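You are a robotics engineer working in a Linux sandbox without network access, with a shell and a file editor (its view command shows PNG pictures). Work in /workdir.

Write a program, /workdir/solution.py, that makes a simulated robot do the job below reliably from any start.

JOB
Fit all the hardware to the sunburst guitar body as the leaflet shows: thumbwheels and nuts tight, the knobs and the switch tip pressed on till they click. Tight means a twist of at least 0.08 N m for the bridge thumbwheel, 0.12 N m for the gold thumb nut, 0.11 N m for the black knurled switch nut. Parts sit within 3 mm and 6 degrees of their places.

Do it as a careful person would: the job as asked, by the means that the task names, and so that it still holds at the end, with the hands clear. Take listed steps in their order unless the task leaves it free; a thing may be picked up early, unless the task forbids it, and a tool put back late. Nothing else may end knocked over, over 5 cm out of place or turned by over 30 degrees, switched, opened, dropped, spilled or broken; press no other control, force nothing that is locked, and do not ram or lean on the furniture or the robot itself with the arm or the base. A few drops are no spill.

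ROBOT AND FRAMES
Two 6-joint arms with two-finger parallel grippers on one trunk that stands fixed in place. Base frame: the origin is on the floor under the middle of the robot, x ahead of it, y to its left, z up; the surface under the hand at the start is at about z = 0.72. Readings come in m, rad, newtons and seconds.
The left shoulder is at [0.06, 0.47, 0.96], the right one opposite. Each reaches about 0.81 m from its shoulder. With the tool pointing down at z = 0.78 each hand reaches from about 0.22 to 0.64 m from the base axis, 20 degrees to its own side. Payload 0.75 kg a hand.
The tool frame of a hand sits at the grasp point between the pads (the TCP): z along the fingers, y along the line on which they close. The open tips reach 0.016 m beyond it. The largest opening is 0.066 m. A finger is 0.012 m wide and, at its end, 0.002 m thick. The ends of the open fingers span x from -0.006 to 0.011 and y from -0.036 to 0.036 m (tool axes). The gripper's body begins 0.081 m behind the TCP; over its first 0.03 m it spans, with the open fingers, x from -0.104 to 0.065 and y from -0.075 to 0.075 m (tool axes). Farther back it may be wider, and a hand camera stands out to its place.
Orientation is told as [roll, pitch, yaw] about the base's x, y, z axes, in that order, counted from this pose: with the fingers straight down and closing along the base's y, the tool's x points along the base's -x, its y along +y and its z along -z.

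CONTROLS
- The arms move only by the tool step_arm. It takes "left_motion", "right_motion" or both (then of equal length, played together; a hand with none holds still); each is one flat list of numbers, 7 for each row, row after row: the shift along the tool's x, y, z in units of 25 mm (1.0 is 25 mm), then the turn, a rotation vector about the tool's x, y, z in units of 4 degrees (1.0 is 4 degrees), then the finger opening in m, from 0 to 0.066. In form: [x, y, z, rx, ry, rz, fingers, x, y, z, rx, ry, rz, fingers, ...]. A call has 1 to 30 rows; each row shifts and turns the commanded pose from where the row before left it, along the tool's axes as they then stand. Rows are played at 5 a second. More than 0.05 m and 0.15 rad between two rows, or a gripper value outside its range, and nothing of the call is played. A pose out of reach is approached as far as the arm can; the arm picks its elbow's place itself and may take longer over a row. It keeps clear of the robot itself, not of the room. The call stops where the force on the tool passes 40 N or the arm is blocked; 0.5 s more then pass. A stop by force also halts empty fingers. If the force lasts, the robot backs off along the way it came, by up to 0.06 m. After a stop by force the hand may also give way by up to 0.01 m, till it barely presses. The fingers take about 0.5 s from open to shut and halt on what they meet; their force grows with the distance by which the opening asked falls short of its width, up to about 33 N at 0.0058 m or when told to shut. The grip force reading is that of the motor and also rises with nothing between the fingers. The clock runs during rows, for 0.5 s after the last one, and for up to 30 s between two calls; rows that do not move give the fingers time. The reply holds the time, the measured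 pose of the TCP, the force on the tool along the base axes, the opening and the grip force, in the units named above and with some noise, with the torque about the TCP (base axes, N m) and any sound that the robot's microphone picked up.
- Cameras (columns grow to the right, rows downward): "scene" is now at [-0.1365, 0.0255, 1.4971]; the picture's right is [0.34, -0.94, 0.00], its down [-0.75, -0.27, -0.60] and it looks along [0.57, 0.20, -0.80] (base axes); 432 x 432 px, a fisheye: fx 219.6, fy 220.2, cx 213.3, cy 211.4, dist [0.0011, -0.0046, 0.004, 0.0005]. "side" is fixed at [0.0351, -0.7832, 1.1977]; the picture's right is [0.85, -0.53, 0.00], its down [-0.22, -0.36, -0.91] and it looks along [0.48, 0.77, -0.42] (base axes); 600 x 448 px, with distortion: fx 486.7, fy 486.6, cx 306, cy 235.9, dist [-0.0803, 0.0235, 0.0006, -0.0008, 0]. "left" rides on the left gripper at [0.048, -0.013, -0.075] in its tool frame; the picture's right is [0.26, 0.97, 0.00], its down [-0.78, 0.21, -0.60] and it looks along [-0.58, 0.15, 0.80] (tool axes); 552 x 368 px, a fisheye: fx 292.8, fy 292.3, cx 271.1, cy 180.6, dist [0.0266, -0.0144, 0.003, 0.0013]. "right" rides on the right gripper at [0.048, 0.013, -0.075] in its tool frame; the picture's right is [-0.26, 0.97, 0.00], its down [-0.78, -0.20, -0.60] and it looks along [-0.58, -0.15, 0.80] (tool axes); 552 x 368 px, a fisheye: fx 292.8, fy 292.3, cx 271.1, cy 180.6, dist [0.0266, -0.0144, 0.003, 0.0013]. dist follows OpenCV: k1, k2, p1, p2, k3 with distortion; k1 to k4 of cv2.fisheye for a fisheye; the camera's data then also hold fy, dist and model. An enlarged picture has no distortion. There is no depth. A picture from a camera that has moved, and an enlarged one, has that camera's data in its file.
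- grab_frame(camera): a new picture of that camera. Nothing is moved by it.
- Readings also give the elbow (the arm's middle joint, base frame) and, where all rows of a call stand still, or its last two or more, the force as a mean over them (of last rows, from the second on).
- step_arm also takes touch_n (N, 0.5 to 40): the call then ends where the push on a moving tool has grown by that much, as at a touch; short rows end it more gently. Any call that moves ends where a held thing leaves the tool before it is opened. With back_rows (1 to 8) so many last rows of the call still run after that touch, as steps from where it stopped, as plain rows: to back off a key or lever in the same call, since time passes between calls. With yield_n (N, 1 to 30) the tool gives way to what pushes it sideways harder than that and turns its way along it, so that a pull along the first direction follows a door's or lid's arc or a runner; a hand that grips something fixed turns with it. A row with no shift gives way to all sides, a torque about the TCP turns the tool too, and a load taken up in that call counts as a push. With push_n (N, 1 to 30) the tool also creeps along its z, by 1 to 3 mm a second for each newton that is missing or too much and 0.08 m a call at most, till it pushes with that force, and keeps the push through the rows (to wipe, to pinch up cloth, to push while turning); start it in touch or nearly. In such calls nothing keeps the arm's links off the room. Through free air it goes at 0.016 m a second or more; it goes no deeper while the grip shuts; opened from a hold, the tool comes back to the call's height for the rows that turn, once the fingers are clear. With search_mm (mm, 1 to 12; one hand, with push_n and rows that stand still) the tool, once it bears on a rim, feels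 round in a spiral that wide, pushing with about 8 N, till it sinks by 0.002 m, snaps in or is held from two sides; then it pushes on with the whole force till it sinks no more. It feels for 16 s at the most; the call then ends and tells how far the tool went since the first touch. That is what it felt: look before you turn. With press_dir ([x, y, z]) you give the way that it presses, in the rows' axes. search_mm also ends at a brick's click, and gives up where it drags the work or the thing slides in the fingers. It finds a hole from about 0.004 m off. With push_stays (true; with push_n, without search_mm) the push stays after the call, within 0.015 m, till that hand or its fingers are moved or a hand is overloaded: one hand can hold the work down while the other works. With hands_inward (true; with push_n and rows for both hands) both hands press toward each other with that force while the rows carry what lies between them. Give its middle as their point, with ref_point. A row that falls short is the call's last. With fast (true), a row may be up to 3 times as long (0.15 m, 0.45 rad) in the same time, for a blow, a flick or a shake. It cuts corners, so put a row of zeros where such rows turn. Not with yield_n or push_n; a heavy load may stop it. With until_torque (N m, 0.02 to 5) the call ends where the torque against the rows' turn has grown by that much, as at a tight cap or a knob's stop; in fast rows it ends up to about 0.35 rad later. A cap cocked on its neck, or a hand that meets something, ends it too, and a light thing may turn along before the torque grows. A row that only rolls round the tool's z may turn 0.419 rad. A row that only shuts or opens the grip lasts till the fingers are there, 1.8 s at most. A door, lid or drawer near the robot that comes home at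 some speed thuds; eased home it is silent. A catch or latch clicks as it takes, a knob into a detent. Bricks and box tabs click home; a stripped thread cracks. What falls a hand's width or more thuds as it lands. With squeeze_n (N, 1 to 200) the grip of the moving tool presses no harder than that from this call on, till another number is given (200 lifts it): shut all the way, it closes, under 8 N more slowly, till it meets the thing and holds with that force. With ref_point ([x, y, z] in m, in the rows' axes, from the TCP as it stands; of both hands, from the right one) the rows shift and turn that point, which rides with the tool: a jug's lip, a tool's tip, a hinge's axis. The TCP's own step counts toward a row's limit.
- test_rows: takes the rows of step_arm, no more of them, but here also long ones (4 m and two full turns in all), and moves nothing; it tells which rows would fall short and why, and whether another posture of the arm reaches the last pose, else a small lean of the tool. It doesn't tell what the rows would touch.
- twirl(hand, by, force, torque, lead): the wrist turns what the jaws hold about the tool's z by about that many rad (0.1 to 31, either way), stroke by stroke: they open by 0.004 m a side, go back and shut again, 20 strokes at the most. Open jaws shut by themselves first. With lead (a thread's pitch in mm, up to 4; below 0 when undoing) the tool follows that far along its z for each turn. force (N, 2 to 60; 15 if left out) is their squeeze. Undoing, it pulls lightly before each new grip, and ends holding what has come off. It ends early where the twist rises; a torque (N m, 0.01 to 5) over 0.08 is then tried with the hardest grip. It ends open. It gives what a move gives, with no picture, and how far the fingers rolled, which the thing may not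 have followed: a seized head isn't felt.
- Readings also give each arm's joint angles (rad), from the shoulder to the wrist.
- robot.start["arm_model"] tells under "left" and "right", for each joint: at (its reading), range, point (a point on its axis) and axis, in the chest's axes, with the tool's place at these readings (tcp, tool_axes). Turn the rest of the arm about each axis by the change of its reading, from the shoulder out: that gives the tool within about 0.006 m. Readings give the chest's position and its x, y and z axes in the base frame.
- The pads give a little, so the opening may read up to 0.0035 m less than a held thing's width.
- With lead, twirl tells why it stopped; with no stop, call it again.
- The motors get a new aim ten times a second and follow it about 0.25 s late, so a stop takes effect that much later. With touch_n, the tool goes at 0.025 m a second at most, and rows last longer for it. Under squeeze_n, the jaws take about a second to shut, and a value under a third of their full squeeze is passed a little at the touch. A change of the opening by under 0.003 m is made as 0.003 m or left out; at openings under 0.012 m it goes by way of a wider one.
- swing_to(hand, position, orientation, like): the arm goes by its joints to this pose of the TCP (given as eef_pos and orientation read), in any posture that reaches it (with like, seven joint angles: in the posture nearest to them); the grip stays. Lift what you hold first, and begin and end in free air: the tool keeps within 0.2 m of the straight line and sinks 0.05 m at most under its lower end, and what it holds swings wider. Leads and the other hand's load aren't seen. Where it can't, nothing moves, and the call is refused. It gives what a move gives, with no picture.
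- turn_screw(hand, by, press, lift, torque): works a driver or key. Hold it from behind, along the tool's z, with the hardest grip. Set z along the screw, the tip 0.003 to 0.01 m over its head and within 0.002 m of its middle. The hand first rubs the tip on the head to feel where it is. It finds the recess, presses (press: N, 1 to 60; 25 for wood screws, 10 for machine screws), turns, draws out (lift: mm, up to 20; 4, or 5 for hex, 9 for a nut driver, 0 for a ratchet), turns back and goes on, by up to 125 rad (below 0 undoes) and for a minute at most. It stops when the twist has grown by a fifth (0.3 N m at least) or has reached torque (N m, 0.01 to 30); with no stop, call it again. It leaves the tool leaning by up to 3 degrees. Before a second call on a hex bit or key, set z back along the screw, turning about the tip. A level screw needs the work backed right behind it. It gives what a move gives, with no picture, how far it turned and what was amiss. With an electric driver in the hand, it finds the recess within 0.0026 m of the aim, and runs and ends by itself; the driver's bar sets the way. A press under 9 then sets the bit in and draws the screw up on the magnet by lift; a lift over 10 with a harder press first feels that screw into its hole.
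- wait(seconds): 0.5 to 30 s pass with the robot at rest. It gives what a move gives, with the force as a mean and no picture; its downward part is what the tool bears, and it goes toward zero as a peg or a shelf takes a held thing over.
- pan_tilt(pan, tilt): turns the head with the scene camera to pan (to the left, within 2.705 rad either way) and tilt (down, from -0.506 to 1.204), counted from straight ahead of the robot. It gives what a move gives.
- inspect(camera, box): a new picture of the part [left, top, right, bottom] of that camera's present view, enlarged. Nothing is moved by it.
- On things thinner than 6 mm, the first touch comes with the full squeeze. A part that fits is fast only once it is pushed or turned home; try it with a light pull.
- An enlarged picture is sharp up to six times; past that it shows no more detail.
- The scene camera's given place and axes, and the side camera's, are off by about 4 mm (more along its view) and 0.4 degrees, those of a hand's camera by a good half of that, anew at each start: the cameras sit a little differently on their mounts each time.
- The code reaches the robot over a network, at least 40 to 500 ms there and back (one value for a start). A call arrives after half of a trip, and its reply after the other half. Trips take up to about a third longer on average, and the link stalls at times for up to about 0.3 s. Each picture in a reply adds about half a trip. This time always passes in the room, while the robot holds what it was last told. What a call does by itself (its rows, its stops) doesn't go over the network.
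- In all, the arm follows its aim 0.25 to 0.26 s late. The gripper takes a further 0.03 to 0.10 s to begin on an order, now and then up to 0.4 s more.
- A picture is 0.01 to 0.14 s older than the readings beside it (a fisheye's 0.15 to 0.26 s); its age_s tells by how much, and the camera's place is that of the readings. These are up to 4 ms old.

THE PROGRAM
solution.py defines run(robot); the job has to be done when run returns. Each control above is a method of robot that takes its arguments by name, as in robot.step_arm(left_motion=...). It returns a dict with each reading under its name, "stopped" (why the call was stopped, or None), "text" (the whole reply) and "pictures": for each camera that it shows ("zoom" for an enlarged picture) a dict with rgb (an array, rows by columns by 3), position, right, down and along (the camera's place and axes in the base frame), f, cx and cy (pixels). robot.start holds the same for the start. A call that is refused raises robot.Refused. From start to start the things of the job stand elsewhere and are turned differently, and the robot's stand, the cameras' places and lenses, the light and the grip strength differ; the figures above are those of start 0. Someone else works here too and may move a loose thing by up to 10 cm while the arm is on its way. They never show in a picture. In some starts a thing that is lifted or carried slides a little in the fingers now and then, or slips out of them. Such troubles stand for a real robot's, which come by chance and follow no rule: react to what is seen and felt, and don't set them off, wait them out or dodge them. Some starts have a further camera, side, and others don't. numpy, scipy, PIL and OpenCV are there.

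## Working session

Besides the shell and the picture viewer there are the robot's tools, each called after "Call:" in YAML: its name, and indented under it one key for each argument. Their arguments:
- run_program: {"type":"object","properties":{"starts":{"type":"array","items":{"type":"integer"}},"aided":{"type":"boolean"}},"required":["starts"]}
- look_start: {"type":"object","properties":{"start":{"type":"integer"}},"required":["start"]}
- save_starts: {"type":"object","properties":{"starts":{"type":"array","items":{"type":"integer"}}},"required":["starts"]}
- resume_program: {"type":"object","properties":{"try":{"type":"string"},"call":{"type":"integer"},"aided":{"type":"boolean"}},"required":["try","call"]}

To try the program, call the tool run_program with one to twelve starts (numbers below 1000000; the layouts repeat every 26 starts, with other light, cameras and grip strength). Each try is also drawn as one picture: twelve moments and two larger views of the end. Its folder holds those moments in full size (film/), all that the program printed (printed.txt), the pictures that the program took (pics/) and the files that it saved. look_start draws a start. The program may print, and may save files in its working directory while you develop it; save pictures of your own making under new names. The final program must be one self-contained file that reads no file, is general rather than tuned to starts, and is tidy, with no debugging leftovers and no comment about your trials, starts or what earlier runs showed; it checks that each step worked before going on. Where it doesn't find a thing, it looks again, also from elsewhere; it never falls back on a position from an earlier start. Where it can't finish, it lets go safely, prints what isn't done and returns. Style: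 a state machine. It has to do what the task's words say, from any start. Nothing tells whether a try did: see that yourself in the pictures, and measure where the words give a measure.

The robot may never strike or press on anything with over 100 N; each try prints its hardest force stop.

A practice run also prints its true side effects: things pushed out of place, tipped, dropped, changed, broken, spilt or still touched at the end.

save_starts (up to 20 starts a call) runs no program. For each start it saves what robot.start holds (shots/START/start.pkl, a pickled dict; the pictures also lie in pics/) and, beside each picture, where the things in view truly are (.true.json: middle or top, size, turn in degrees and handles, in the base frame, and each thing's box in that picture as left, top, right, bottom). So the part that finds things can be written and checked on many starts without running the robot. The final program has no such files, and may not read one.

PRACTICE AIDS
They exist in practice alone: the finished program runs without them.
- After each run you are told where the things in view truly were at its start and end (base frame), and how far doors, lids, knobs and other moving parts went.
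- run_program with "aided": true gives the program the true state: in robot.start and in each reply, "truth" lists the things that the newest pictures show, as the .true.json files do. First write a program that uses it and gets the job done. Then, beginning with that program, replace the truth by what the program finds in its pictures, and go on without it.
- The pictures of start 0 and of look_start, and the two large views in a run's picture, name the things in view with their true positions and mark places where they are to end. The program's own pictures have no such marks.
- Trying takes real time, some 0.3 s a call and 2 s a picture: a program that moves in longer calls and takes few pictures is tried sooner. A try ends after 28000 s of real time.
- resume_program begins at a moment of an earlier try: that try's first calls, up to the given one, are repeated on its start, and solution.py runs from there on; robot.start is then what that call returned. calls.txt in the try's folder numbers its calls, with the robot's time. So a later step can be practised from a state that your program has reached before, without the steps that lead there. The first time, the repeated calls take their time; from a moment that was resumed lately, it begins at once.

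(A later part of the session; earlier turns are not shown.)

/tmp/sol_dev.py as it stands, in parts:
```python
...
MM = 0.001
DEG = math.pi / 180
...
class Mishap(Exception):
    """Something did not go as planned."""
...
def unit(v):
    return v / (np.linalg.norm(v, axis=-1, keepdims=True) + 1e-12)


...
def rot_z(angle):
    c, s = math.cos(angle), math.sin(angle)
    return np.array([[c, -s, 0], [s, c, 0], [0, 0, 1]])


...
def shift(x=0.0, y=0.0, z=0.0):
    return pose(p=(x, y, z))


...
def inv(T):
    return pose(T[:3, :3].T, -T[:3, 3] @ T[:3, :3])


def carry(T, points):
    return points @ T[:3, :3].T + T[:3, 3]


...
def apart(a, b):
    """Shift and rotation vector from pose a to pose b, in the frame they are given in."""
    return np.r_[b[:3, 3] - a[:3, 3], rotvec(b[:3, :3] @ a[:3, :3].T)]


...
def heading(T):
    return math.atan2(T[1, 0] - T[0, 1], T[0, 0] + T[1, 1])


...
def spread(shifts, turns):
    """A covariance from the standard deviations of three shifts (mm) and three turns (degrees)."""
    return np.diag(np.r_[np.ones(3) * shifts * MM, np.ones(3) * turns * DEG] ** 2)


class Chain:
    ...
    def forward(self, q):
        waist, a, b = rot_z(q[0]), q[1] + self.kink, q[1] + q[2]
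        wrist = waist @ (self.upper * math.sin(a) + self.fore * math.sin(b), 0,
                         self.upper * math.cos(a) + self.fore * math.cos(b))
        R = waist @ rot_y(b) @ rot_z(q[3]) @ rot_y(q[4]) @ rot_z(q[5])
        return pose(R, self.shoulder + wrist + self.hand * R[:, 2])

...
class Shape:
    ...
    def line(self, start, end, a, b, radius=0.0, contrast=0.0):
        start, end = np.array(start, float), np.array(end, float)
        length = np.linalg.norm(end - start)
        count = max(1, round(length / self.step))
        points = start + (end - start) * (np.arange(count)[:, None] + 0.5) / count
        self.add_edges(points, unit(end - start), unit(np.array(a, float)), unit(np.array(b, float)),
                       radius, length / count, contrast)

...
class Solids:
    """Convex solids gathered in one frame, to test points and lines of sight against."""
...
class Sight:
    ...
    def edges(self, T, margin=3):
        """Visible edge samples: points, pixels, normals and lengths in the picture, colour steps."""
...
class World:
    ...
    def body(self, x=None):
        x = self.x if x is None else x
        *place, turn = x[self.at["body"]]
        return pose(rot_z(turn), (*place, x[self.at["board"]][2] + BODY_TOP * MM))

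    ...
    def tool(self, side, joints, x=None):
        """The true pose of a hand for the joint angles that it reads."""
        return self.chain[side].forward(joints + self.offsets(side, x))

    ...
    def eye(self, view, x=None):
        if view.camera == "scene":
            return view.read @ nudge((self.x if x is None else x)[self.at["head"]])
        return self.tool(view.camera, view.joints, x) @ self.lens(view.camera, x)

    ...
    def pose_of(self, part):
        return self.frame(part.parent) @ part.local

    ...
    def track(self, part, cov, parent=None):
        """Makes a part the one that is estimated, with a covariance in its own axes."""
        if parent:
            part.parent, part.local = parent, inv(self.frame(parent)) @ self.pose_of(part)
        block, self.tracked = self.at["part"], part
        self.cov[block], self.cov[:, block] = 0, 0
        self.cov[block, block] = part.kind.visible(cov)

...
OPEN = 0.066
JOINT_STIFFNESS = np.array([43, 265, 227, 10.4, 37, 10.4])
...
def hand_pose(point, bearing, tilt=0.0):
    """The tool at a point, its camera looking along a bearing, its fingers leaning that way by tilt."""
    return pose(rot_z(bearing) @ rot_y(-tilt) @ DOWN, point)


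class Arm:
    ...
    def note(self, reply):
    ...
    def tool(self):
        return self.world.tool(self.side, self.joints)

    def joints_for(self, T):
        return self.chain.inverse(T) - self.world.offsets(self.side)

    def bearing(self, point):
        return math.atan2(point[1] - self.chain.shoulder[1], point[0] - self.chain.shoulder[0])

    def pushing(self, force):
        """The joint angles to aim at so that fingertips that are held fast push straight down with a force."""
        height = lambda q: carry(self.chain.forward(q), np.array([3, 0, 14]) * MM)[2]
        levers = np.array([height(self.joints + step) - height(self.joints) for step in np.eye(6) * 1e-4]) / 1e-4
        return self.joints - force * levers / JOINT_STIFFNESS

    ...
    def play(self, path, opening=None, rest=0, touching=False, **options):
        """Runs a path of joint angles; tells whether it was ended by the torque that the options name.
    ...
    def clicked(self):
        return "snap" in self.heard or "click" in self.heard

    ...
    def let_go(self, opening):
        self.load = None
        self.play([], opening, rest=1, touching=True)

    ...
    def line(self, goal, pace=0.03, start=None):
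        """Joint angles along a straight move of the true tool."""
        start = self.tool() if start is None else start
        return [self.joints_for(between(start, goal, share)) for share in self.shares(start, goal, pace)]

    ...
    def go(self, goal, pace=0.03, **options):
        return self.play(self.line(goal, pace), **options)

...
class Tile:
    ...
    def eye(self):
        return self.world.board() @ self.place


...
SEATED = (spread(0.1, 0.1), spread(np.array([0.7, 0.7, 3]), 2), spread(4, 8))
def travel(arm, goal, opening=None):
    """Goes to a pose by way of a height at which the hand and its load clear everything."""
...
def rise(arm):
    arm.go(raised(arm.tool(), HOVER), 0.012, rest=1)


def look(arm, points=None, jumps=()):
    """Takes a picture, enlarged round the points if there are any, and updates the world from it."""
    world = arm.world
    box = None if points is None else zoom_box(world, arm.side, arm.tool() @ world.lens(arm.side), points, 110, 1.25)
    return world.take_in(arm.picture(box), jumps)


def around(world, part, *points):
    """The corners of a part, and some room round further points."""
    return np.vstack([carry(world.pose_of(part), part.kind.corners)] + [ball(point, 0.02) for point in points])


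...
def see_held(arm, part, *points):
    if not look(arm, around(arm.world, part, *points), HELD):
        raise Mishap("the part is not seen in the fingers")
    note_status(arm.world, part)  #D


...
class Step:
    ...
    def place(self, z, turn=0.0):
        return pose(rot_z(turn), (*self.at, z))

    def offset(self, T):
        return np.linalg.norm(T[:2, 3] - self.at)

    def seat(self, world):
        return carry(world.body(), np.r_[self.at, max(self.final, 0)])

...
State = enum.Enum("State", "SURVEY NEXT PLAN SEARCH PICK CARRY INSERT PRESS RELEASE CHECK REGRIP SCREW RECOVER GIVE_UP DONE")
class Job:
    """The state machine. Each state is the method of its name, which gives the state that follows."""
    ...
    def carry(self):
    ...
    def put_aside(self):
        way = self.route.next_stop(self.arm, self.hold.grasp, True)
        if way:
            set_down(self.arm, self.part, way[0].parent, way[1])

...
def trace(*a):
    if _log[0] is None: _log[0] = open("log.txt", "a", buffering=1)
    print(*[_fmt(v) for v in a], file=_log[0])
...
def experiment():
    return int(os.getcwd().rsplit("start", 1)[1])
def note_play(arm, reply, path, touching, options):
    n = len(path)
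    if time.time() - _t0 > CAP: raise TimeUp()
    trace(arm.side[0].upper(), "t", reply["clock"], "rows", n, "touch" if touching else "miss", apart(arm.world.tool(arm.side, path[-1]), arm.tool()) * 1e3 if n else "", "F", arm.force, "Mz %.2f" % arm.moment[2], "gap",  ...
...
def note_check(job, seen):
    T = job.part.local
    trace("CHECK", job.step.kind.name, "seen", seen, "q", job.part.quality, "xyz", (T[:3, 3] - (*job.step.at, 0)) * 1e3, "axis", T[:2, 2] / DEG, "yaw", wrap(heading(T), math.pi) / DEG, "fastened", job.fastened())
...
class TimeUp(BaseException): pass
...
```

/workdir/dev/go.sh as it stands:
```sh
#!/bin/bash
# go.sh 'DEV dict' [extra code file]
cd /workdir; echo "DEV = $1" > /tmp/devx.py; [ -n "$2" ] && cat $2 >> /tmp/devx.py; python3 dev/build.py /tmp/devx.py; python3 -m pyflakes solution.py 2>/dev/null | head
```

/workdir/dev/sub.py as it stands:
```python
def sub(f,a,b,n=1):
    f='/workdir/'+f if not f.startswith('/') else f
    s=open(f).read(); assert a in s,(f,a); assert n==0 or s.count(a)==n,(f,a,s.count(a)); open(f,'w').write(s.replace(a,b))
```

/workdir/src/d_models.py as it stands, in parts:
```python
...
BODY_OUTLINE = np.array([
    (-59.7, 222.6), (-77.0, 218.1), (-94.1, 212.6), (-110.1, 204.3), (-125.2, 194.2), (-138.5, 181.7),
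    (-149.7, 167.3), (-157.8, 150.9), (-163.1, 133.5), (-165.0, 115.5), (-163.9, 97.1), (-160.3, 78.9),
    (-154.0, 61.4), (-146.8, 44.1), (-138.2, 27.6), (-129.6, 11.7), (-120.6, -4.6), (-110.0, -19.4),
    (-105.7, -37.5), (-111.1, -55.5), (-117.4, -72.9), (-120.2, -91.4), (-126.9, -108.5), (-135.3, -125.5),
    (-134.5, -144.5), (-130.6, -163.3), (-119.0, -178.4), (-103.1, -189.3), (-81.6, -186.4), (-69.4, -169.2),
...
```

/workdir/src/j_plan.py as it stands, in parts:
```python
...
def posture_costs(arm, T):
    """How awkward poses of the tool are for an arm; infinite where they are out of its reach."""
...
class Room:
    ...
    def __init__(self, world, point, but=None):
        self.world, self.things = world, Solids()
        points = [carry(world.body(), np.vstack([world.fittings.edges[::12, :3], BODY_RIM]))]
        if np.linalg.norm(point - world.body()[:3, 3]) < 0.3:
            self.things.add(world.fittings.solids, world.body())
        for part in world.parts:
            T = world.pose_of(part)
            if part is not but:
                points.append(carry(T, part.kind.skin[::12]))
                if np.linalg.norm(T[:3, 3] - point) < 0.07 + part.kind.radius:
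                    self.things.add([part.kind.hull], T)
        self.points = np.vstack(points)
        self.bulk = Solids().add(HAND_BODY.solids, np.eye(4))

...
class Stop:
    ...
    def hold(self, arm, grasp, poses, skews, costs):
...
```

```bash
cd /workdir && python3 - <<'E'
exec(open('/workdir/dev/sub.py').read())
sub('src/j_plan.py','''        self.world, self.things = world, Solids()
        points = [carry(world.body(), np.vstack([world.fittings.edges[::12, :3], BODY_RIM]))]
''','''        self.world, self.things, rim = world, Solids(), np.pad(BODY_OUTLINE * MM, ((0, 0), (0, 1)))
        points = [carry(world.body(), np.vstack([world.fittings.edges[::12, :3], rim]))]
''')
E
cat > dev/exp4.py <<'E'
CAP=2000; SOFT=1250
def shove(arm, T, force, side=0.0):
    q = arm.joints_for(T)
    height = lambda q: carry(arm.chain.forward(q), np.array([3, 0, 14]) * MM)[2]
    return q - force * np.array([height(q + s) - height(q) for s in np.eye(6) * 1e-4]) / 1e-4 / JOINT_STIFFNESS
_n = [0]
def builtin(arm, rows, **options):
    reply = arm.robot.step_arm(**{arm.side + "_motion": [0, 0, 0, 0, 0, 0, arm.opening] * rows}, **options)
    arm.note(reply); note_play(arm, reply, [], True, {}); arm.command = arm.joints; arm.bias_doubt += 1
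    if reply["stopped"] and not arm.clicked(): raise Mishap(reply["stopped"])
def x_insert(self):
    world, arm, part, step = self.world, self.arm, self.part, self.step
    turn, axis = heading(self.hold.pose), part.local[:3, 2].copy()
    goal = lambda z: world.body() @ step.place(z, turn) @ inv(part.local)
    out = rot_z(arm.bearing(step.seat(world)))[:, 0]
    def see():
        look(arm); see_held(arm, part, step.seat(world))
        T = inv(world.body()) @ world.pose_of(part)
        return T[2, 3], step.offset(T), (T[:2, 3] - step.at) @ out[:2] / MM, T[:2, 2] @ out[:2] / DEG, math.acos(min(1, axis @ part.local[:3, 2])) / DEG
    arm.heard = ""
    travel(arm, goal(step.entry + 15 * MM)); see()
    arm.go(goal(step.entry + 5 * MM), 0.008, rest=1); see()
    tilt = math.acos(-arm.tool()[2, 2]) / DEG
    for attempt in range(7):
        arm.go(goal(step.entry + 2.5 * MM), 0.003, rest=1)
        arm.play(arm.line(goal(step.entry), 0.0015) + [shove(arm, goal(z * MM), f) for z, f in ((22.7, 1.5), (22.2, 3), (21.7, 4.5))], rest=2, touching=True)
        z, off, ahead, leaning, pivot = see()
        trace("XTAP tilt", tilt, "z", z / MM, "off", off / MM, "ahead", ahead, "lean", leaning, "pivot", pivot)
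        if pivot > 9 and z > 21.3 * MM: raise Mishap("pivoted")
        if z < 21.3 * MM and off < 2.2 * MM: break
    else: raise Mishap("no seat")
    method = (_n[0] + experiment()) % 4; _n[0] += 1
    for again in range(3):
        before = arm.tool()
        if arm.clicked(): break
        try:
            if method < 2:
                path = [shove(arm, shift(*out * MM * method * (0, .8, 0, -.8)[i % 4]) @ goal(np.interp(i, (0, 6), (20.3, 18)) * MM), np.interp(i, (0, 6), (4, 12 + 2 * again))) for i in range(9 + 4 * method)]
                arm.play(path, rest=2, touching=True)
                loaded = arm.tool(); T = inv(world.body()) @ world.pose_of(part)
                arm.play([arm.joints], rest=1, touching=True)
            else:
                q = arm.joints; d = apart(arm.chain.forward(q), arm.chain.forward(arm.pushing(3)))[:3] if method == 3 else np.array([0, 0, -1.0])
                d = [float(v) for v in arm.chain.forward(q)[:3, :3].T @ unit(d)]
                builtin(arm, 25, push_n=9 + 2 * again, press_dir=d, **({"yield_n": 1} if method == 2 else {}))
                loaded = arm.tool()
        except Mishap as m:
            trace("XPRESS tilt", tilt, "method", method, "again", again, "click", arm.clicked(), "MISHAP", str(m)[30:70]); raise
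        z, off, ahead, leaning, pivot = see(); d = apart(before, loaded)[:3] / MM
        trace("XPRESS tilt", tilt, "method", method, "again", again, "click", arm.clicked(), "moved", d @ out, d[2], "z", z / MM, "ahead", ahead, "lean", leaning, "pivot", pivot)
        if pivot > 12: break
    if arm.clicked():
        if time.time() - _t0 > SOFT:
            world.track(part, spread(np.array([0.4, 0.4, 1.5]), 3), "body"); arm.let_go(self.hold.gap); rise(arm)
            for b in (-70, 20):
                for tl in (35, 25, 12):
                    T = hand_pose(step.seat(world) + (0, 0, .03), arm.bearing(step.seat(world)) + b * DEG, tl * DEG); T = T @ shift(0, 0, -.03)
                    if posture_costs(arm, T[None])[0] < 30: break
                else: continue
                travel(arm, T, OPEN); look(arm); world.track(part, spread(1, 6)); look(arm, around(world, part, step.seat(world)), SEATED[:1]); note_check(self, True)
            raise TimeUp()
        for top in (14, 20, 26):
            if "pop" not in arm.heard:
                arm.play([shove(arm, goal(16.5 * MM), -f) for f in np.linspace(0, top, 7)], rest=1, touching=True)
                if "pop" not in arm.heard: arm.play([arm.joints], rest=1, touching=True)
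        trace("XPOP", top, arm.heard[-20:])
    arm.heard = ""
    rise(arm); self.tries = 0; look(arm)
    see_held(arm, part)
    if math.acos(min(1, inv(self.hold.grasp.tool)[:3, 2] @ part.local[:3, 2])) > 5 * DEG:
        self.put_aside(); return State.PLAN
    return State.CARRY
Job.insert = x_insert
_recover = Job.recover
def x_recover(self):
    if self.arm.clicked() and "pop" not in self.arm.heard: raise TimeUp()
    self.tries = 0
    return _recover(self)
Job.recover = x_recover
def x_search(self): raise TimeUp()
Job.search = x_search
_tiles = Job.tiles
Job.tiles = lambda self, spots, distance: _tiles(self, spots[:4], distance)
E
dev/go.sh '{s:[19] for s in range(100)}' dev/exp4.py
```

```text
2731 lines
```

Call:
run_program:
  starts: [29,32,35,37,30,34,38,28,33,36,56,55]

```text
start 29: the program ran to its end; ended at 407 s after 325 calls; force stops 1, the hardest at 40 N; side effects: none; picture: runs/025_start29/film.png
truly, at the start (base frame, m): cream twin-coil pickup middle [0.429, 0.526, 0.742], turned 88.0 degrees; pickup ring middle [0.607, 0.512, 0.733], turned -177.0 degrees; black twin-coil pickup middle [0.505, 0.419, 0.742], turned 50.0 degrees; pickup ring middle [0.525, 0.518, 0.733], turned -90.0 degrees; narrow copper coil middle [0.404, 0.393, 0.742], turned 82.0 degrees; white coil cover middle [0.356, 0.493, 0.736], turned -19.0 degrees; six-saddle bridge middle [0.62, -0.19, 0.736], turned -90.0 degrees; gold tailpiece middle [0.634, -0.271, 0.735], turned -81.0 degrees; cream switch washer middle [0.435, -0.155, 0.738], turned -90.0 degrees; barrel jack middle [0.468, -0.28, 0.743], turned -170.0 degrees; bridge thumbwheel middle [0.611, -0.151, 0.732], turned 114.0 degrees; gold thumb nut middle [0.464, -0.243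, 0.735], turned -177.0 degrees; bridge thumbwheel middle [0.585, -0.224, 0.732], turned -160.0 degrees; gold thumb nut middle [0.358, -0.305, 0.735], turned -137.0 degrees; amber speed knob middle [0.385, -0.155, 0.736], turned -90.0 degrees; amber speed knob middle [0.539, -0.174, 0.736], turned -133.0 degrees
truly, at the end (base frame, m): cream twin-coil pickup middle [0.429, 0.526, 0.742], turned 88.0 degrees; pickup ring middle [0.607, 0.512, 0.733], turned -177.0 degrees; black twin-coil pickup middle [0.505, 0.419, 0.742], turned 50.0 degrees; pickup ring middle [0.525, 0.518, 0.733], turned -90.0 degrees; narrow copper coil middle [0.404, 0.393, 0.742], turned 82.0 degrees; white coil cover middle [0.356, 0.493, 0.736], turned -19.0 degrees; six-saddle bridge middle [0.62, -0.19, 0.736], turned -90.0 degrees; gold tailpiece middle [0.634, -0.271, 0.735], turned -81.0 degrees; cream switch washer middle [0.435, -0.155, 0.738], turned -90.0 degrees; barrel jack middle [0.468, -0.28, 0.743], turned -170.0 degrees; bridge thumbwheel middle [0.611, -0.151, 0.732], turned 114.0 degrees; gold thumb nut middle [0.464, -0.243, 0.735], turned -177.0 degrees; bridge thumbwheel middle [0.585, -0.224, 0.732], turned -160.0 degrees; gold thumb nut middle [0.358, -0.305, 0.735], turned -137.0 degrees; amber speed knob middle [0.385, -0.155, 0.736], turned -90.0 degrees; amber speed knob middle [0.539, -0.174, 0.736], turned -133.0 degrees
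switch tip: stopped in row 6 (left hand): the force on the tool passed its limit at 40 N (the readings are from after the stop); the commanded pose is now the measured one
switch tip: no seat
switch tip: stopped in row 2 (left hand): the held thing left the tool; the commanded pose is now the measured one
switch tip: the fingers closed on 4 mm, not on 10 mm
time up

start 32: the program ran to its end; ended at 669 s after 408 calls; force stops 1, the hardest at 40 N; side effects: none; picture: runs/025_start32/film.png
truly, at the start (base frame, m): cream twin-coil pickup middle [0.618, 0.382, 0.742], turned -69.0 degrees; pickup ring middle [0.572, 0.46, 0.733], turned 79.0 degrees; black twin-coil pickup middle [0.525, 0.385, 0.742], turned -90.0 degrees; pickup ring middle [0.458, 0.48, 0.733], turned -11.0 degrees; narrow copper coil middle [0.366, 0.366, 0.742], turned -106.0 degrees; white coil cover middle [0.389, 0.45, 0.736], turned 8.0 degrees; six-saddle bridge middle [0.62, -0.24, 0.736], turned -90.0 degrees; gold tailpiece middle [0.638, -0.321, 0.735], turned -30.0 degrees; cream switch washer middle [0.435, -0.205, 0.738], turned -90.0 degrees; barrel jack middle [0.548, -0.344, 0.743], turned -79.0 degrees; bridge thumbwheel middle [0.466, -0.249, 0.732], turned 171.0 degrees; gold thumb nut middle [0.341, -0.224, 0.726], turned 48.0 degrees; bridge thumbwheel middle [0.492, -0.286, 0.732], turned -177.0 degrees; gold thumb nut middle [0.503, -0.357, 0.735], turned 35.0 degrees; amber speed knob middle [0.582, -0.199, 0.736], turned -174.0 degrees; amber speed knob middle [0.402, -0.264, 0.736], turned -57.0 degrees
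truly, at the end (base frame, m): cream twin-coil pickup middle [0.617, 0.381, 0.742], turned -69.0 degrees; pickup ring middle [0.572, 0.459, 0.733], turned 79.0 degrees; black twin-coil pickup middle [0.524, 0.384, 0.742], turned -90.0 degrees; pickup ring middle [0.458, 0.479, 0.733], turned -11.0 degrees; narrow copper coil middle [0.365, 0.366, 0.742], turned -106.0 degrees; white coil cover middle [0.389, 0.449, 0.736], turned 8.0 degrees; six-saddle bridge middle [0.619, -0.241, 0.736], turned -90.0 degrees; gold tailpiece middle [0.637, -0.322, 0.735], turned -30.0 degrees; cream switch washer middle [0.434, -0.206, 0.738], turned -90.0 degrees; barrel jack middle [0.547, -0.345, 0.743], turned -79.0 degrees; bridge thumbwheel middle [0.465, -0.25, 0.732], turned 171.0 degrees; gold thumb nut middle [0.341, -0.224, 0.726], turned 48.0 degrees; bridge thumbwheel middle [0.491, -0.287, 0.732], turned -177.0 degrees; gold thumb nut middle [0.502, -0.358, 0.735], turned 35.0 degrees; amber speed knob middle [0.581, -0.2, 0.736], turned -174.0 degrees; amber speed knob middle [0.401, -0.265, 0.736], turned -57.0 degrees
switch tip: stopped in row 3 (right hand): the force on the tool passed its limit at 40 N (the readings are from after the stop); the commanded pose is now the measured one
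switch tip: no seat
switch tip: pivoted
time up

start 35: the program ran to its end; ended at 489 s after 421 calls; force stops 0; side effects: none; picture: runs/025_start35/film.png
truly, at the start (base frame, m): cream twin-coil pickup middle [0.677, 0.264, 0.742], turned 146.0 degrees; pickup ring middle [0.69, 0.368, 0.733], turned -90.0 degrees; black twin-coil pickup middle [0.521, 0.263, 0.742], turned 156.0 degrees; pickup ring middle [0.534, 0.385, 0.733], turned 60.0 degrees; narrow copper coil middle [0.432, 0.252, 0.742], turned 96.0 degrees; white coil cover middle [0.419, 0.368, 0.736], turned -179.0 degrees; six-saddle bridge middle [0.67, -0.34, 0.736], turned -90.0 degrees; gold tailpiece middle [0.699, -0.397, 0.735], turned 126.0 degrees; cream switch washer middle [0.485, -0.305, 0.738], turned -90.0 degrees; barrel jack middle [0.585, -0.448, 0.743], turned -69.0 degrees; bridge thumbwheel middle [0.715, -0.298, 0.732], turned -97.0 degrees; gold thumb nut middle [0.424, -0.319, 0.735], turned -9.0 degrees; bridge thumbwheel middle [0.636, -0.3, 0.732], turned 24.0 degrees; gold thumb nut middle [0.665, -0.479, 0.735], turned -18.0 degrees; amber speed knob middle [0.496, -0.373, 0.736], turned 70.0 degrees; amber speed knob middle [0.439, -0.375, 0.736], turned 162.0 degrees
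truly, at the end (base frame, m): cream twin-coil pickup middle [0.676, 0.264, 0.742], turned 146.0 degrees; pickup ring middle [0.689, 0.368, 0.733], turned -90.0 degrees; black twin-coil pickup middle [0.52, 0.263, 0.742], turned 156.0 degrees; pickup ring middle [0.533, 0.385, 0.733], turned 60.0 degrees; narrow copper coil middle [0.431, 0.252, 0.742], turned 95.0 degrees; white coil cover middle [0.418, 0.368, 0.736], turned -179.0 degrees; six-saddle bridge middle [0.669, -0.34, 0.736], turned -90.0 degrees; gold tailpiece middle [0.698, -0.397, 0.735], turned 126.0 degrees; cream switch washer middle [0.484, -0.305, 0.738], turned -90.0 degrees; barrel jack middle [0.584, -0.448, 0.743], turned -70.0 degrees; bridge thumbwheel middle [0.714, -0.298, 0.732], turned -97.0 degrees; gold thumb nut middle [0.423, -0.319, 0.735], turned -9.0 degrees; bridge thumbwheel middle [0.635, -0.3, 0.732], turned 24.0 degrees; gold thumb nut middle [0.664, -0.479, 0.735], turned -18.0 degrees; amber speed knob middle [0.495, -0.373, 0.736], turned 70.0 degrees; amber speed knob middle [0.438, -0.375, 0.736], turned 162.0 degrees
switch tip: no seat
switch tip: no seat
switch tip: no seat
time up

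start 37: the program ran to its end; ended at 164 s after 80 calls; force stops 0; side effects: none; picture: runs/025_start37/film.png
truly, at the start (base frame, m): cream twin-coil pickup middle [0.678, 0.265, 0.742], turned -65.0 degrees; pickup ring middle [0.69, 0.368, 0.733], turned -90.0 degrees; black twin-coil pickup middle [0.407, 0.268, 0.742], turned -103.0 degrees; pickup ring middle [0.575, 0.368, 0.733], turned -90.0 degrees; narrow copper coil middle [0.491, 0.284, 0.742], turned -150.0 degrees; white coil cover middle [0.46, 0.368, 0.736], turned -90.0 degrees; six-saddle bridge middle [0.615, -0.332, 0.736], turned 0.0 degrees; gold tailpiece middle [0.67, -0.415, 0.735], turned -90.0 degrees; cream switch washer middle [0.485, -0.305, 0.738], turned -90.0 degrees; barrel jack middle [0.552, -0.473, 0.743], turned -55.0 degrees; bridge thumbwheel middle [0.475, -0.338, 0.732], turned -42.0 degrees; gold thumb nut middle [0.704, -0.297, 0.735], turned 34.0 degrees; bridge thumbwheel middle [0.448, -0.406, 0.732], turned 107.0 degrees; gold thumb nut middle [0.597, -0.451, 0.735], turned 152.0 degrees; amber speed knob middle [0.403, -0.315, 0.736], turned -15.0 degrees; amber speed knob middle [0.404, -0.427, 0.736], turned 60.0 degrees
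truly, at the end (base frame, m): cream twin-coil pickup middle [0.678, 0.265, 0.742], turned -65.0 degrees; pickup ring middle [0.69, 0.368, 0.733], turned -90.0 degrees; black twin-coil pickup middle [0.407, 0.268, 0.742], turned -103.0 degrees; pickup ring middle [0.575, 0.368, 0.733], turned -90.0 degrees; narrow copper coil middle [0.491, 0.284, 0.742], turned -150.0 degrees; white coil cover middle [0.46, 0.368, 0.736], turned -90.0 degrees; six-saddle bridge middle [0.615, -0.332, 0.736], turned 0.0 degrees; gold tailpiece middle [0.67, -0.415, 0.735], turned -90.0 degrees; cream switch washer middle [0.485, -0.305, 0.738], turned -90.0 degrees; barrel jack middle [0.552, -0.473, 0.743], turned -54.0 degrees; bridge thumbwheel middle [0.475, -0.338, 0.732], turned -41.0 degrees; gold thumb nut middle [0.704, -0.297, 0.735], turned 35.0 degrees; bridge thumbwheel middle [0.448, -0.406, 0.732], turned 107.0 degrees; gold thumb nut middle [0.597, -0.451, 0.735], turned 152.0 degrees; amber speed knob middle [0.403, -0.315, 0.736], turned -15.0 degrees; amber speed knob middle [0.404, -0.427, 0.736], turned 60.0 degrees
switch tip: the part is not seen in the fingers
time up

start 30: the program ran to its end; ended at 128 s after 60 calls; force stops 0; side effects: none; picture: runs/025_start30/film.png
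truly, at the start (base frame, m): cream twin-coil pickup middle [0.687, 0.208, 0.742], turned 76.0 degrees; pickup ring middle [0.69, 0.318, 0.733], turned -90.0 degrees; black twin-coil pickup middle [0.534, 0.24, 0.742], turned 3.0 degrees; pickup ring middle [0.575, 0.318, 0.733], turned -90.0 degrees; narrow copper coil middle [0.461, 0.211, 0.742], turned 92.0 degrees; white coil cover middle [0.445, 0.334, 0.736], turned -113.0 degrees; six-saddle bridge middle [0.623, -0.367, 0.736], turned -94.0 degrees; gold tailpiece middle [0.67, -0.465, 0.735], turned -90.0 degrees; cream switch washer middle [0.485, -0.355, 0.738], turned -90.0 degrees; barrel jack middle [0.664, -0.521, 0.743], turned 175.0 degrees; bridge thumbwheel middle [0.638, -0.429, 0.732], turned -29.0 degrees; gold thumb nut middle [0.452, -0.415, 0.735], turned 13.0 degrees; bridge thumbwheel middle [0.696, -0.363, 0.732], turned -122.0 degrees; gold thumb nut middle [0.578, -0.493, 0.735], turned -92.0 degrees; amber speed knob middle [0.392, -0.354, 0.732], turned 68.0 degrees; amber speed knob middle [0.457, -0.456, 0.736], turned -29.0 degrees
truly, at the end (base frame, m): cream twin-coil pickup middle [0.687, 0.208, 0.742], turned 76.0 degrees; pickup ring middle [0.69, 0.318, 0.733], turned -90.0 degrees; black twin-coil pickup middle [0.534, 0.24, 0.742], turned 3.0 degrees; pickup ring middle [0.575, 0.318, 0.733], turned -90.0 degrees; narrow copper coil middle [0.461, 0.211, 0.742], turned 92.0 degrees; white coil cover middle [0.445, 0.334, 0.736], turned -113.0 degrees; six-saddle bridge middle [0.623, -0.367, 0.736], turned -94.0 degrees; gold tailpiece middle [0.67, -0.465, 0.735], turned -90.0 degrees; cream switch washer middle [0.485, -0.355, 0.738], turned -90.0 degrees;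 barrel jack middle [0.664, -0.521, 0.743], turned 175.0 degrees; bridge thumbwheel middle [0.638, -0.429, 0.732], turned -29.0 degrees; gold thumb nut middle [0.452, -0.415, 0.735], turned 13.0 degrees; bridge thumbwheel middle [0.696, -0.363, 0.732], turned -122.0 degrees; gold thumb nut middle [0.578, -0.493, 0.735], turned -92.0 degrees; amber speed knob middle [0.392, -0.354, 0.732], turned 68.0 degrees; amber speed knob middle [0.457, -0.456, 0.736], turned -29.0 degrees
time up

start 34: the program ran to its end; ended at 504 s after 351 calls; force stops 0; side effects: none; picture: runs/025_start34/film.png
truly, at the start (base frame, m): cream twin-coil pickup middle [0.64, 0.285, 0.742], turned -90.0 degrees; pickup ring middle [0.64, 0.368, 0.733], turned -90.0 degrees; black twin-coil pickup middle [0.433, 0.238, 0.742], turned -89.0 degrees; pickup ring middle [0.504, 0.373, 0.733], turned -19.0 degrees; narrow copper coil middle [0.401, 0.305, 0.742], turned 119.0 degrees; white coil cover middle [0.514, 0.259, 0.736], turned -39.0 degrees; six-saddle bridge middle [0.62, -0.34, 0.736], turned -90.0 degrees; gold tailpiece middle [0.659, -0.413, 0.735], turned -14.0 degrees; cream switch washer middle [0.435, -0.305, 0.738], turned -90.0 degrees; barrel jack middle [0.608, -0.453, 0.743], turned -173.0 degrees; bridge thumbwheel middle [0.332, -0.398, 0.723], turned 138.0 degrees; gold thumb nut middle [0.553, -0.295, 0.735], turned -90.0 degrees; bridge thumbwheel middle [0.497, -0.395, 0.732], turned -113.0 degrees; gold thumb nut middle [0.426, -0.475, 0.735], turned -128.0 degrees; amber speed knob middle [0.34, -0.301, 0.732], turned 109.0 degrees; amber speed knob middle [0.427, -0.419, 0.736], turned 51.0 degrees
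truly, at the end (base frame, m): cream twin-coil pickup middle [0.639, 0.284, 0.742], turned -90.0 degrees; pickup ring middle [0.64, 0.367, 0.733], turned -90.0 degrees; black twin-coil pickup middle [0.432, 0.238, 0.742], turned -89.0 degrees; pickup ring middle [0.504, 0.372, 0.733], turned -19.0 degrees; narrow copper coil middle [0.4, 0.305, 0.742], turned 119.0 degrees; white coil cover middle [0.513, 0.258, 0.736], turned -39.0 degrees; six-saddle bridge middle [0.619, -0.341, 0.736], turned -90.0 degrees; gold tailpiece middle [0.658, -0.414, 0.735], turned -14.0 degrees; cream switch washer middle [0.434, -0.305, 0.738], turned -90.0 degrees; barrel jack middle [0.607, -0.454, 0.743], turned -173.0 degrees; gold thumb nut middle [0.552, -0.296, 0.735], turned -90.0 degrees; bridge thumbwheel middle [0.496, -0.396, 0.732], turned -113.0 degrees; gold thumb nut middle [0.425, -0.475, 0.735], turned -128.0 degrees; amber speed knob middle [0.339, -0.301, 0.732], turned 110.0 degrees; amber speed knob middle [0.426, -0.419, 0.736], turned 51.0 degrees; black speed knob middle [0.33, -0.351, 0.727], turned -20.0 degrees
switch tip: no seat
switch tip: no seat
switch tip: no seat
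time up

start 38: the program ran to its end; ended at 680 s after 465 calls; force stops 0; side effects: gt tip is still touched; picture: runs/025_start38/film.png
truly, at the start (base frame, m): cream twin-coil pickup middle [0.613, 0.291, 0.742], turned -149.0 degrees; pickup ring middle [0.64, 0.368, 0.733], turned -90.0 degrees; black twin-coil pickup middle [0.478, 0.264, 0.742], turned 166.0 degrees; pickup ring middle [0.471, 0.363, 0.733], turned 64.0 degrees; narrow copper coil middle [0.369, 0.275, 0.742], turned 14.0 degrees; white coil cover middle [0.38, 0.37, 0.736], turned 8.0 degrees; six-saddle bridge middle [0.659, -0.318, 0.736], turned 74.0 degrees; gold tailpiece middle [0.658, -0.38, 0.735], turned 115.0 degrees; cream switch washer middle [0.435, -0.305, 0.738], turned -90.0 degrees; barrel jack middle [0.539, -0.495, 0.729], turned -163.0 degrees; bridge thumbwheel middle [0.399, -0.355, 0.732], turned -16.0 degrees; gold thumb nut middle [0.462, -0.421, 0.735], turned 99.0 degrees; bridge thumbwheel middle [0.339, -0.333, 0.723], turned 38.0 degrees; gold thumb nut middle [0.621, -0.448, 0.735], turned -64.0 degrees; amber speed knob middle [0.385, -0.305, 0.736], turned -90.0 degrees; amber speed knob middle [0.332, -0.421, 0.727], turned 14.0 degrees
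truly, at the end (base frame, m): cream twin-coil pickup middle [0.612, 0.29, 0.742], turned -149.0 degrees; pickup ring middle [0.639, 0.367, 0.733], turned -90.0 degrees; black twin-coil pickup middle [0.477, 0.263, 0.742], turned 166.0 degrees; pickup ring middle [0.47, 0.362, 0.733], turned 64.0 degrees; narrow copper coil middle [0.368, 0.274, 0.742], turned 14.0 degrees; white coil cover middle [0.379, 0.369, 0.736], turned 8.0 degrees; six-saddle bridge middle [0.657, -0.319, 0.736], turned 74.0 degrees; gold tailpiece middle [0.656, -0.381, 0.735], turned 115.0 degrees; cream switch washer middle [0.433, -0.306, 0.738], turned -90.0 degrees; barrel jack middle [0.539, -0.496, 0.729], turned -163.0 degrees; bridge thumbwheel middle [0.397, -0.356, 0.732], turned -16.0 degrees; gold thumb nut middle [0.46, -0.422, 0.735], turned 99.0 degrees; bridge thumbwheel middle [0.339, -0.333, 0.723], turned 38.0 degrees; gold thumb nut middle [0.619, -0.449, 0.735], turned -64.0 degrees; amber speed knob middle [0.383, -0.306, 0.736], turned -90.0 degrees; amber speed knob middle [0.332, -0.421, 0.727], turned 14.0 degrees
switch tip: no seat
time up

start 28: the program ran to its end; ended at 324 s after 258 calls; force stops 0; side effects: none; picture: runs/025_start28/film.png
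truly, at the start (base frame, m): cream twin-coil pickup middle [0.394, 0.211, 0.742], turned -151.0 degrees; pickup ring middle [0.54, 0.318, 0.733], turned -90.0 degrees; black twin-coil pickup middle [0.27, 0.254, 0.742], turned 106.0 degrees; pickup ring middle [0.425, 0.318, 0.733], turned -90.0 degrees; narrow copper coil middle [0.333, 0.256, 0.742], turned -2.0 degrees; white coil cover middle [0.544, 0.225, 0.736], turned 113.0 degrees; six-saddle bridge middle [0.52, -0.39, 0.736], turned -90.0 degrees; gold tailpiece middle [0.52, -0.465, 0.735], turned -90.0 degrees; cream switch washer middle [0.335, -0.355, 0.738], turned -90.0 degrees; barrel jack middle [0.519, -0.528, 0.743], turned -130.0 degrees; bridge thumbwheel middle [0.445, -0.355, 0.732], turned 134.0 degrees; gold thumb nut middle [0.492, -0.422, 0.735], turned -46.0 degrees; bridge thumbwheel middle [0.297, -0.416, 0.732], turned 76.0 degrees; gold thumb nut middle [0.474, -0.513, 0.735], turned -119.0 degrees; amber speed knob middle [0.336, -0.405, 0.736], turned -10.0 degrees; amber speed knob middle [0.23, -0.4, 0.727], turned -10.0 degrees
truly, at the end (base frame, m): cream twin-coil pickup middle [0.394, 0.211, 0.742], turned -151.0 degrees; pickup ring middle [0.54, 0.318, 0.733], turned -90.0 degrees; black twin-coil pickup middle [0.27, 0.254, 0.742], turned 105.0 degrees; pickup ring middle [0.425, 0.318, 0.733], turned -90.0 degrees; narrow copper coil middle [0.333, 0.256, 0.742], turned -2.0 degrees; white coil cover middle [0.544, 0.225, 0.736], turned 113.0 degrees; six-saddle bridge middle [0.52, -0.39, 0.736], turned -90.0 degrees; gold tailpiece middle [0.52, -0.465, 0.735], turned -90.0 degrees; barrel jack middle [0.519, -0.528, 0.743], turned -131.0 degrees; bridge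 thumbwheel middle [0.297, -0.416, 0.732], turned 76.0 degrees; gold thumb nut middle [0.474, -0.513, 0.735], turned -119.0 degrees; amber speed knob middle [0.336, -0.405, 0.736], turned -10.0 degrees; amber speed knob middle [0.23, -0.4, 0.727], turned -10.0 degrees; black speed knob middle [0.275, -0.473, 0.736], turned -48.0 degrees; black speed knob middle [0.34, -0.527, 0.736], turned -54.0 degrees; cream switch tip middle [0.323, 0.003, 0.779], turned -23.0 degrees
time up

start 33: the program ran to its end; ended at 473 s after 272 calls; force stops 0; side effects: none; picture: runs/025_start33/film.png
truly, at the start (base frame, m): cream twin-coil pickup middle [0.54, 0.285, 0.742], turned -90.0 degrees; pickup ring middle [0.54, 0.368, 0.733], turned -90.0 degrees; black twin-coil pickup middle [0.425, 0.285, 0.742], turned -90.0 degrees; pickup ring middle [0.416, 0.386, 0.733], turned 152.0 degrees; narrow copper coil middle [0.337, 0.285, 0.742], turned -120.0 degrees; white coil cover middle [0.255, 0.295, 0.736], turned -35.0 degrees; six-saddle bridge middle [0.434, -0.415, 0.736], turned -12.0 degrees; gold tailpiece middle [0.52, -0.415, 0.735], turned -90.0 degrees; cream switch washer middle [0.335, -0.305, 0.738], turned -90.0 degrees; barrel jack middle [0.525, -0.459, 0.743], turned -81.0 degrees; bridge thumbwheel middle [0.24, -0.296, 0.723], turned 127.0 degrees; gold thumb nut middle [0.241, -0.393, 0.726], turned -74.0 degrees; bridge thumbwheel middle [0.539, -0.35, 0.732], turned -10.0 degrees; gold thumb nut middle [0.479, -0.462, 0.735], turned 166.0 degrees; amber speed knob middle [0.285, -0.305, 0.736], turned -90.0 degrees; amber speed knob middle [0.285, -0.401, 0.736], turned -90.0 degrees
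truly, at the end (base frame, m): cream twin-coil pickup middle [0.54, 0.285, 0.742], turned -90.0 degrees; pickup ring middle [0.54, 0.368, 0.733], turned -90.0 degrees; black twin-coil pickup middle [0.425, 0.285, 0.742], turned -90.0 degrees; pickup ring middle [0.416, 0.386, 0.733], turned 152.0 degrees; narrow copper coil middle [0.337, 0.285, 0.742], turned -120.0 degrees; white coil cover middle [0.255, 0.295, 0.736], turned -35.0 degrees; six-saddle bridge middle [0.433, -0.415, 0.736], turned -12.0 degrees; gold tailpiece middle [0.519, -0.415, 0.735], turned -90.0 degrees; cream switch washer middle [0.335, -0.305, 0.738], turned -90.0 degrees; barrel jack middle [0.524, -0.459, 0.743], turned -81.0 degrees; bridge thumbwheel middle [0.24, -0.296, 0.723], turned 127.0 degrees; gold thumb nut middle [0.241, -0.393, 0.726], turned -74.0 degrees; bridge thumbwheel middle [0.539, -0.35, 0.732], turned -10.0 degrees; gold thumb nut middle [0.478, -0.462, 0.735], turned 166.0 degrees; amber speed knob middle [0.285, -0.305, 0.736], turned -90.0 degrees; amber speed knob middle [0.284, -0.401, 0.736], turned -90.0 degrees
time up

start 36: the program ran to its end; ended at 609 s after 434 calls; force stops 0; side effects: none; picture: runs/025_start36/film.png
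truly, at the start (base frame, m): cream twin-coil pickup middle [0.516, 0.392, 0.742], turned -91.0 degrees; pickup ring middle [0.54, 0.468, 0.733], turned -90.0 degrees; black twin-coil pickup middle [0.398, 0.362, 0.742], turned -81.0 degrees; pickup ring middle [0.403, 0.47, 0.733], turned 166.0 degrees; narrow copper coil middle [0.323, 0.407, 0.742], turned 174.0 degrees; white coil cover middle [0.267, 0.379, 0.736], turned 42.0 degrees; six-saddle bridge middle [0.483, -0.262, 0.736], turned -112.0 degrees; gold tailpiece middle [0.52, -0.315, 0.735], turned -90.0 degrees; cream switch washer middle [0.335, -0.205, 0.738], turned -90.0 degrees; barrel jack middle [0.337, -0.366, 0.743], turned -168.0 degrees; bridge thumbwheel middle [0.409, -0.251, 0.732], turned 102.0 degrees; gold thumb nut middle [0.238, -0.265, 0.726], turned -126.0 degrees; bridge thumbwheel middle [0.447, -0.208, 0.732], turned -12.0 degrees; gold thumb nut middle [0.299, -0.333, 0.735], turned -27.0 degrees; amber speed knob middle [0.285, -0.205, 0.736], turned -90.0 degrees; amber speed knob middle [0.229, -0.199, 0.732], turned -88.0 degrees
truly, at the end (base frame, m): cream twin-coil pickup middle [0.515, 0.391, 0.742], turned -92.0 degrees; pickup ring middle [0.539, 0.467, 0.733], turned -90.0 degrees; black twin-coil pickup middle [0.397, 0.361, 0.742], turned -81.0 degrees; pickup ring middle [0.402, 0.469, 0.733], turned 166.0 degrees; narrow copper coil middle [0.322, 0.406, 0.742], turned 174.0 degrees; white coil cover middle [0.266, 0.378, 0.736], turned 42.0 degrees; six-saddle bridge middle [0.482, -0.263, 0.736], turned -113.0 degrees; gold tailpiece middle [0.519, -0.316, 0.735], turned -90.0 degrees; cream switch washer middle [0.334, -0.206, 0.738], turned -90.0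 degrees; barrel jack middle [0.336, -0.367, 0.743], turned -168.0 degrees; bridge thumbwheel middle [0.408, -0.252, 0.732], turned 101.0 degrees; gold thumb nut middle [0.238, -0.265, 0.726], turned -126.0 degrees; bridge thumbwheel middle [0.446, -0.209, 0.732], turned -12.0 degrees; gold thumb nut middle [0.298, -0.334, 0.735], turned -28.0 degrees; amber speed knob middle [0.284, -0.206, 0.736], turned -90.0 degrees; amber speed knob middle [0.229, -0.199, 0.732], turned -88.0 degrees
switch tip: no seat
switch tip: no seat
switch tip: no seat
switch tip: no seat
time up

start 56: the program ran to its end; ended at 141 s after 60 calls; force stops 0; side effects: none; picture: runs/025_start56/film.png
truly, at the start (base frame, m): cream twin-coil pickup middle [0.687, 0.208, 0.742], turned 76.0 degrees; pickup ring middle [0.69, 0.318, 0.733], turned -90.0 degrees; black twin-coil pickup middle [0.534, 0.24, 0.742], turned 3.0 degrees; pickup ring middle [0.575, 0.318, 0.733], turned -90.0 degrees; narrow copper coil middle [0.461, 0.211, 0.742], turned 92.0 degrees; white coil cover middle [0.445, 0.334, 0.736], turned -113.0 degrees; six-saddle bridge middle [0.623, -0.367, 0.736], turned -94.0 degrees; gold tailpiece middle [0.67, -0.465, 0.735], turned -90.0 degrees; cream switch washer middle [0.485, -0.355, 0.738], turned -90.0 degrees; barrel jack middle [0.664, -0.521, 0.743], turned 175.0 degrees; bridge thumbwheel middle [0.638, -0.429, 0.732], turned -29.0 degrees; gold thumb nut middle [0.452, -0.415, 0.735], turned 13.0 degrees; bridge thumbwheel middle [0.696, -0.363, 0.732], turned -122.0 degrees; gold thumb nut middle [0.578, -0.493, 0.735], turned -92.0 degrees; amber speed knob middle [0.392, -0.354, 0.732], turned 68.0 degrees; amber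 speed knob middle [0.457, -0.456, 0.736], turned -29.0 degrees
truly, at the end (base frame, m): cream twin-coil pickup middle [0.687, 0.208, 0.742], turned 76.0 degrees; pickup ring middle [0.69, 0.318, 0.733], turned -90.0 degrees; black twin-coil pickup middle [0.534, 0.24, 0.742], turned 3.0 degrees; pickup ring middle [0.575, 0.318, 0.733], turned -90.0 degrees; narrow copper coil middle [0.461, 0.211, 0.742], turned 92.0 degrees; white coil cover middle [0.445, 0.334, 0.736], turned -113.0 degrees; six-saddle bridge middle [0.623, -0.367, 0.736], turned -94.0 degrees; gold tailpiece middle [0.67, -0.465, 0.735], turned -90.0 degrees; cream switch washer middle [0.485, -0.355, 0.738], turned -90.0 degrees; barrel jack middle [0.664, -0.521, 0.743], turned 175.0 degrees; bridge thumbwheel middle [0.638, -0.429, 0.732], turned -29.0 degrees; gold thumb nut middle [0.452, -0.415, 0.735], turned 13.0 degrees; bridge thumbwheel middle [0.696, -0.363, 0.732], turned -122.0 degrees; gold thumb nut middle [0.578, -0.493, 0.735], turned -92.0 degrees; amber speed knob middle [0.392, -0.354, 0.732], turned 68.0 degrees; amber speed knob middle [0.457, -0.456, 0.736], turned -29.0 degrees
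time up

start 55: the program ran to its end; ended at 635 s after 478 calls; force stops 0; side effects: gt tip is still touched; gt tip does not stay where it was left; picture: runs/025_start55/film.png
truly, at the start (base frame, m): cream twin-coil pickup middle [0.429, 0.526, 0.742], turned 88.0 degrees; pickup ring middle [0.607, 0.512, 0.733], turned -177.0 degrees; black twin-coil pickup middle [0.505, 0.419, 0.742], turned 50.0 degrees; pickup ring middle [0.525, 0.518, 0.733], turned -90.0 degrees; narrow copper coil middle [0.404, 0.393, 0.742], turned 82.0 degrees; white coil cover middle [0.356, 0.493, 0.736], turned -19.0 degrees; six-saddle bridge middle [0.62, -0.19, 0.736], turned -90.0 degrees; gold tailpiece middle [0.634, -0.271, 0.735], turned -81.0 degrees; cream switch washer middle [0.435, -0.155, 0.738], turned -90.0 degrees; barrel jack middle [0.468, -0.28, 0.743], turned -170.0 degrees; bridge thumbwheel middle [0.611, -0.151, 0.732], turned 114.0 degrees; gold thumb nut middle [0.464, -0.243, 0.735], turned -177.0 degrees; bridge thumbwheel middle [0.585, -0.224, 0.732], turned -160.0 degrees; gold thumb nut middle [0.358, -0.305, 0.735], turned -137.0 degrees; amber speed knob middle [0.385, -0.155, 0.736], turned -90.0 degrees; amber speed knob middle [0.539, -0.174, 0.736], turned -133.0 degrees
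truly, at the end (base frame, m): cream twin-coil pickup middle [0.428, 0.527, 0.742], turned 88.0 degrees; pickup ring middle [0.606, 0.512, 0.733], turned -177.0 degrees; black twin-coil pickup middle [0.504, 0.42, 0.742], turned 50.0 degrees; pickup ring middle [0.524, 0.519, 0.733], turned -90.0 degrees; narrow copper coil middle [0.403, 0.394, 0.742], turned 82.0 degrees; white coil cover middle [0.355, 0.494, 0.736], turned -19.0 degrees; six-saddle bridge middle [0.619, -0.19, 0.736], turned -90.0 degrees; gold tailpiece middle [0.633, -0.271, 0.735], turned -81.0 degrees; cream switch washer middle [0.434, -0.154, 0.738], turned -90.0 degrees; barrel jack middle [0.467, -0.279, 0.743], turned -170.0 degrees; bridge thumbwheel middle [0.61, -0.151, 0.732], turned 114.0 degrees; gold thumb nut middle [0.463, -0.242, 0.735], turned -177.0 degrees; bridge thumbwheel middle [0.584, -0.224, 0.732], turned -160.0 degrees; gold thumb nut middle [0.357, -0.304, 0.735], turned -137.0 degrees; amber speed knob middle [0.384, -0.154, 0.736], turned -90.0 degrees; amber speed knob middle [0.538, -0.173, 0.736], turned -133.0 degrees
switch tip: no seat
switch tip: no seat
time up
```

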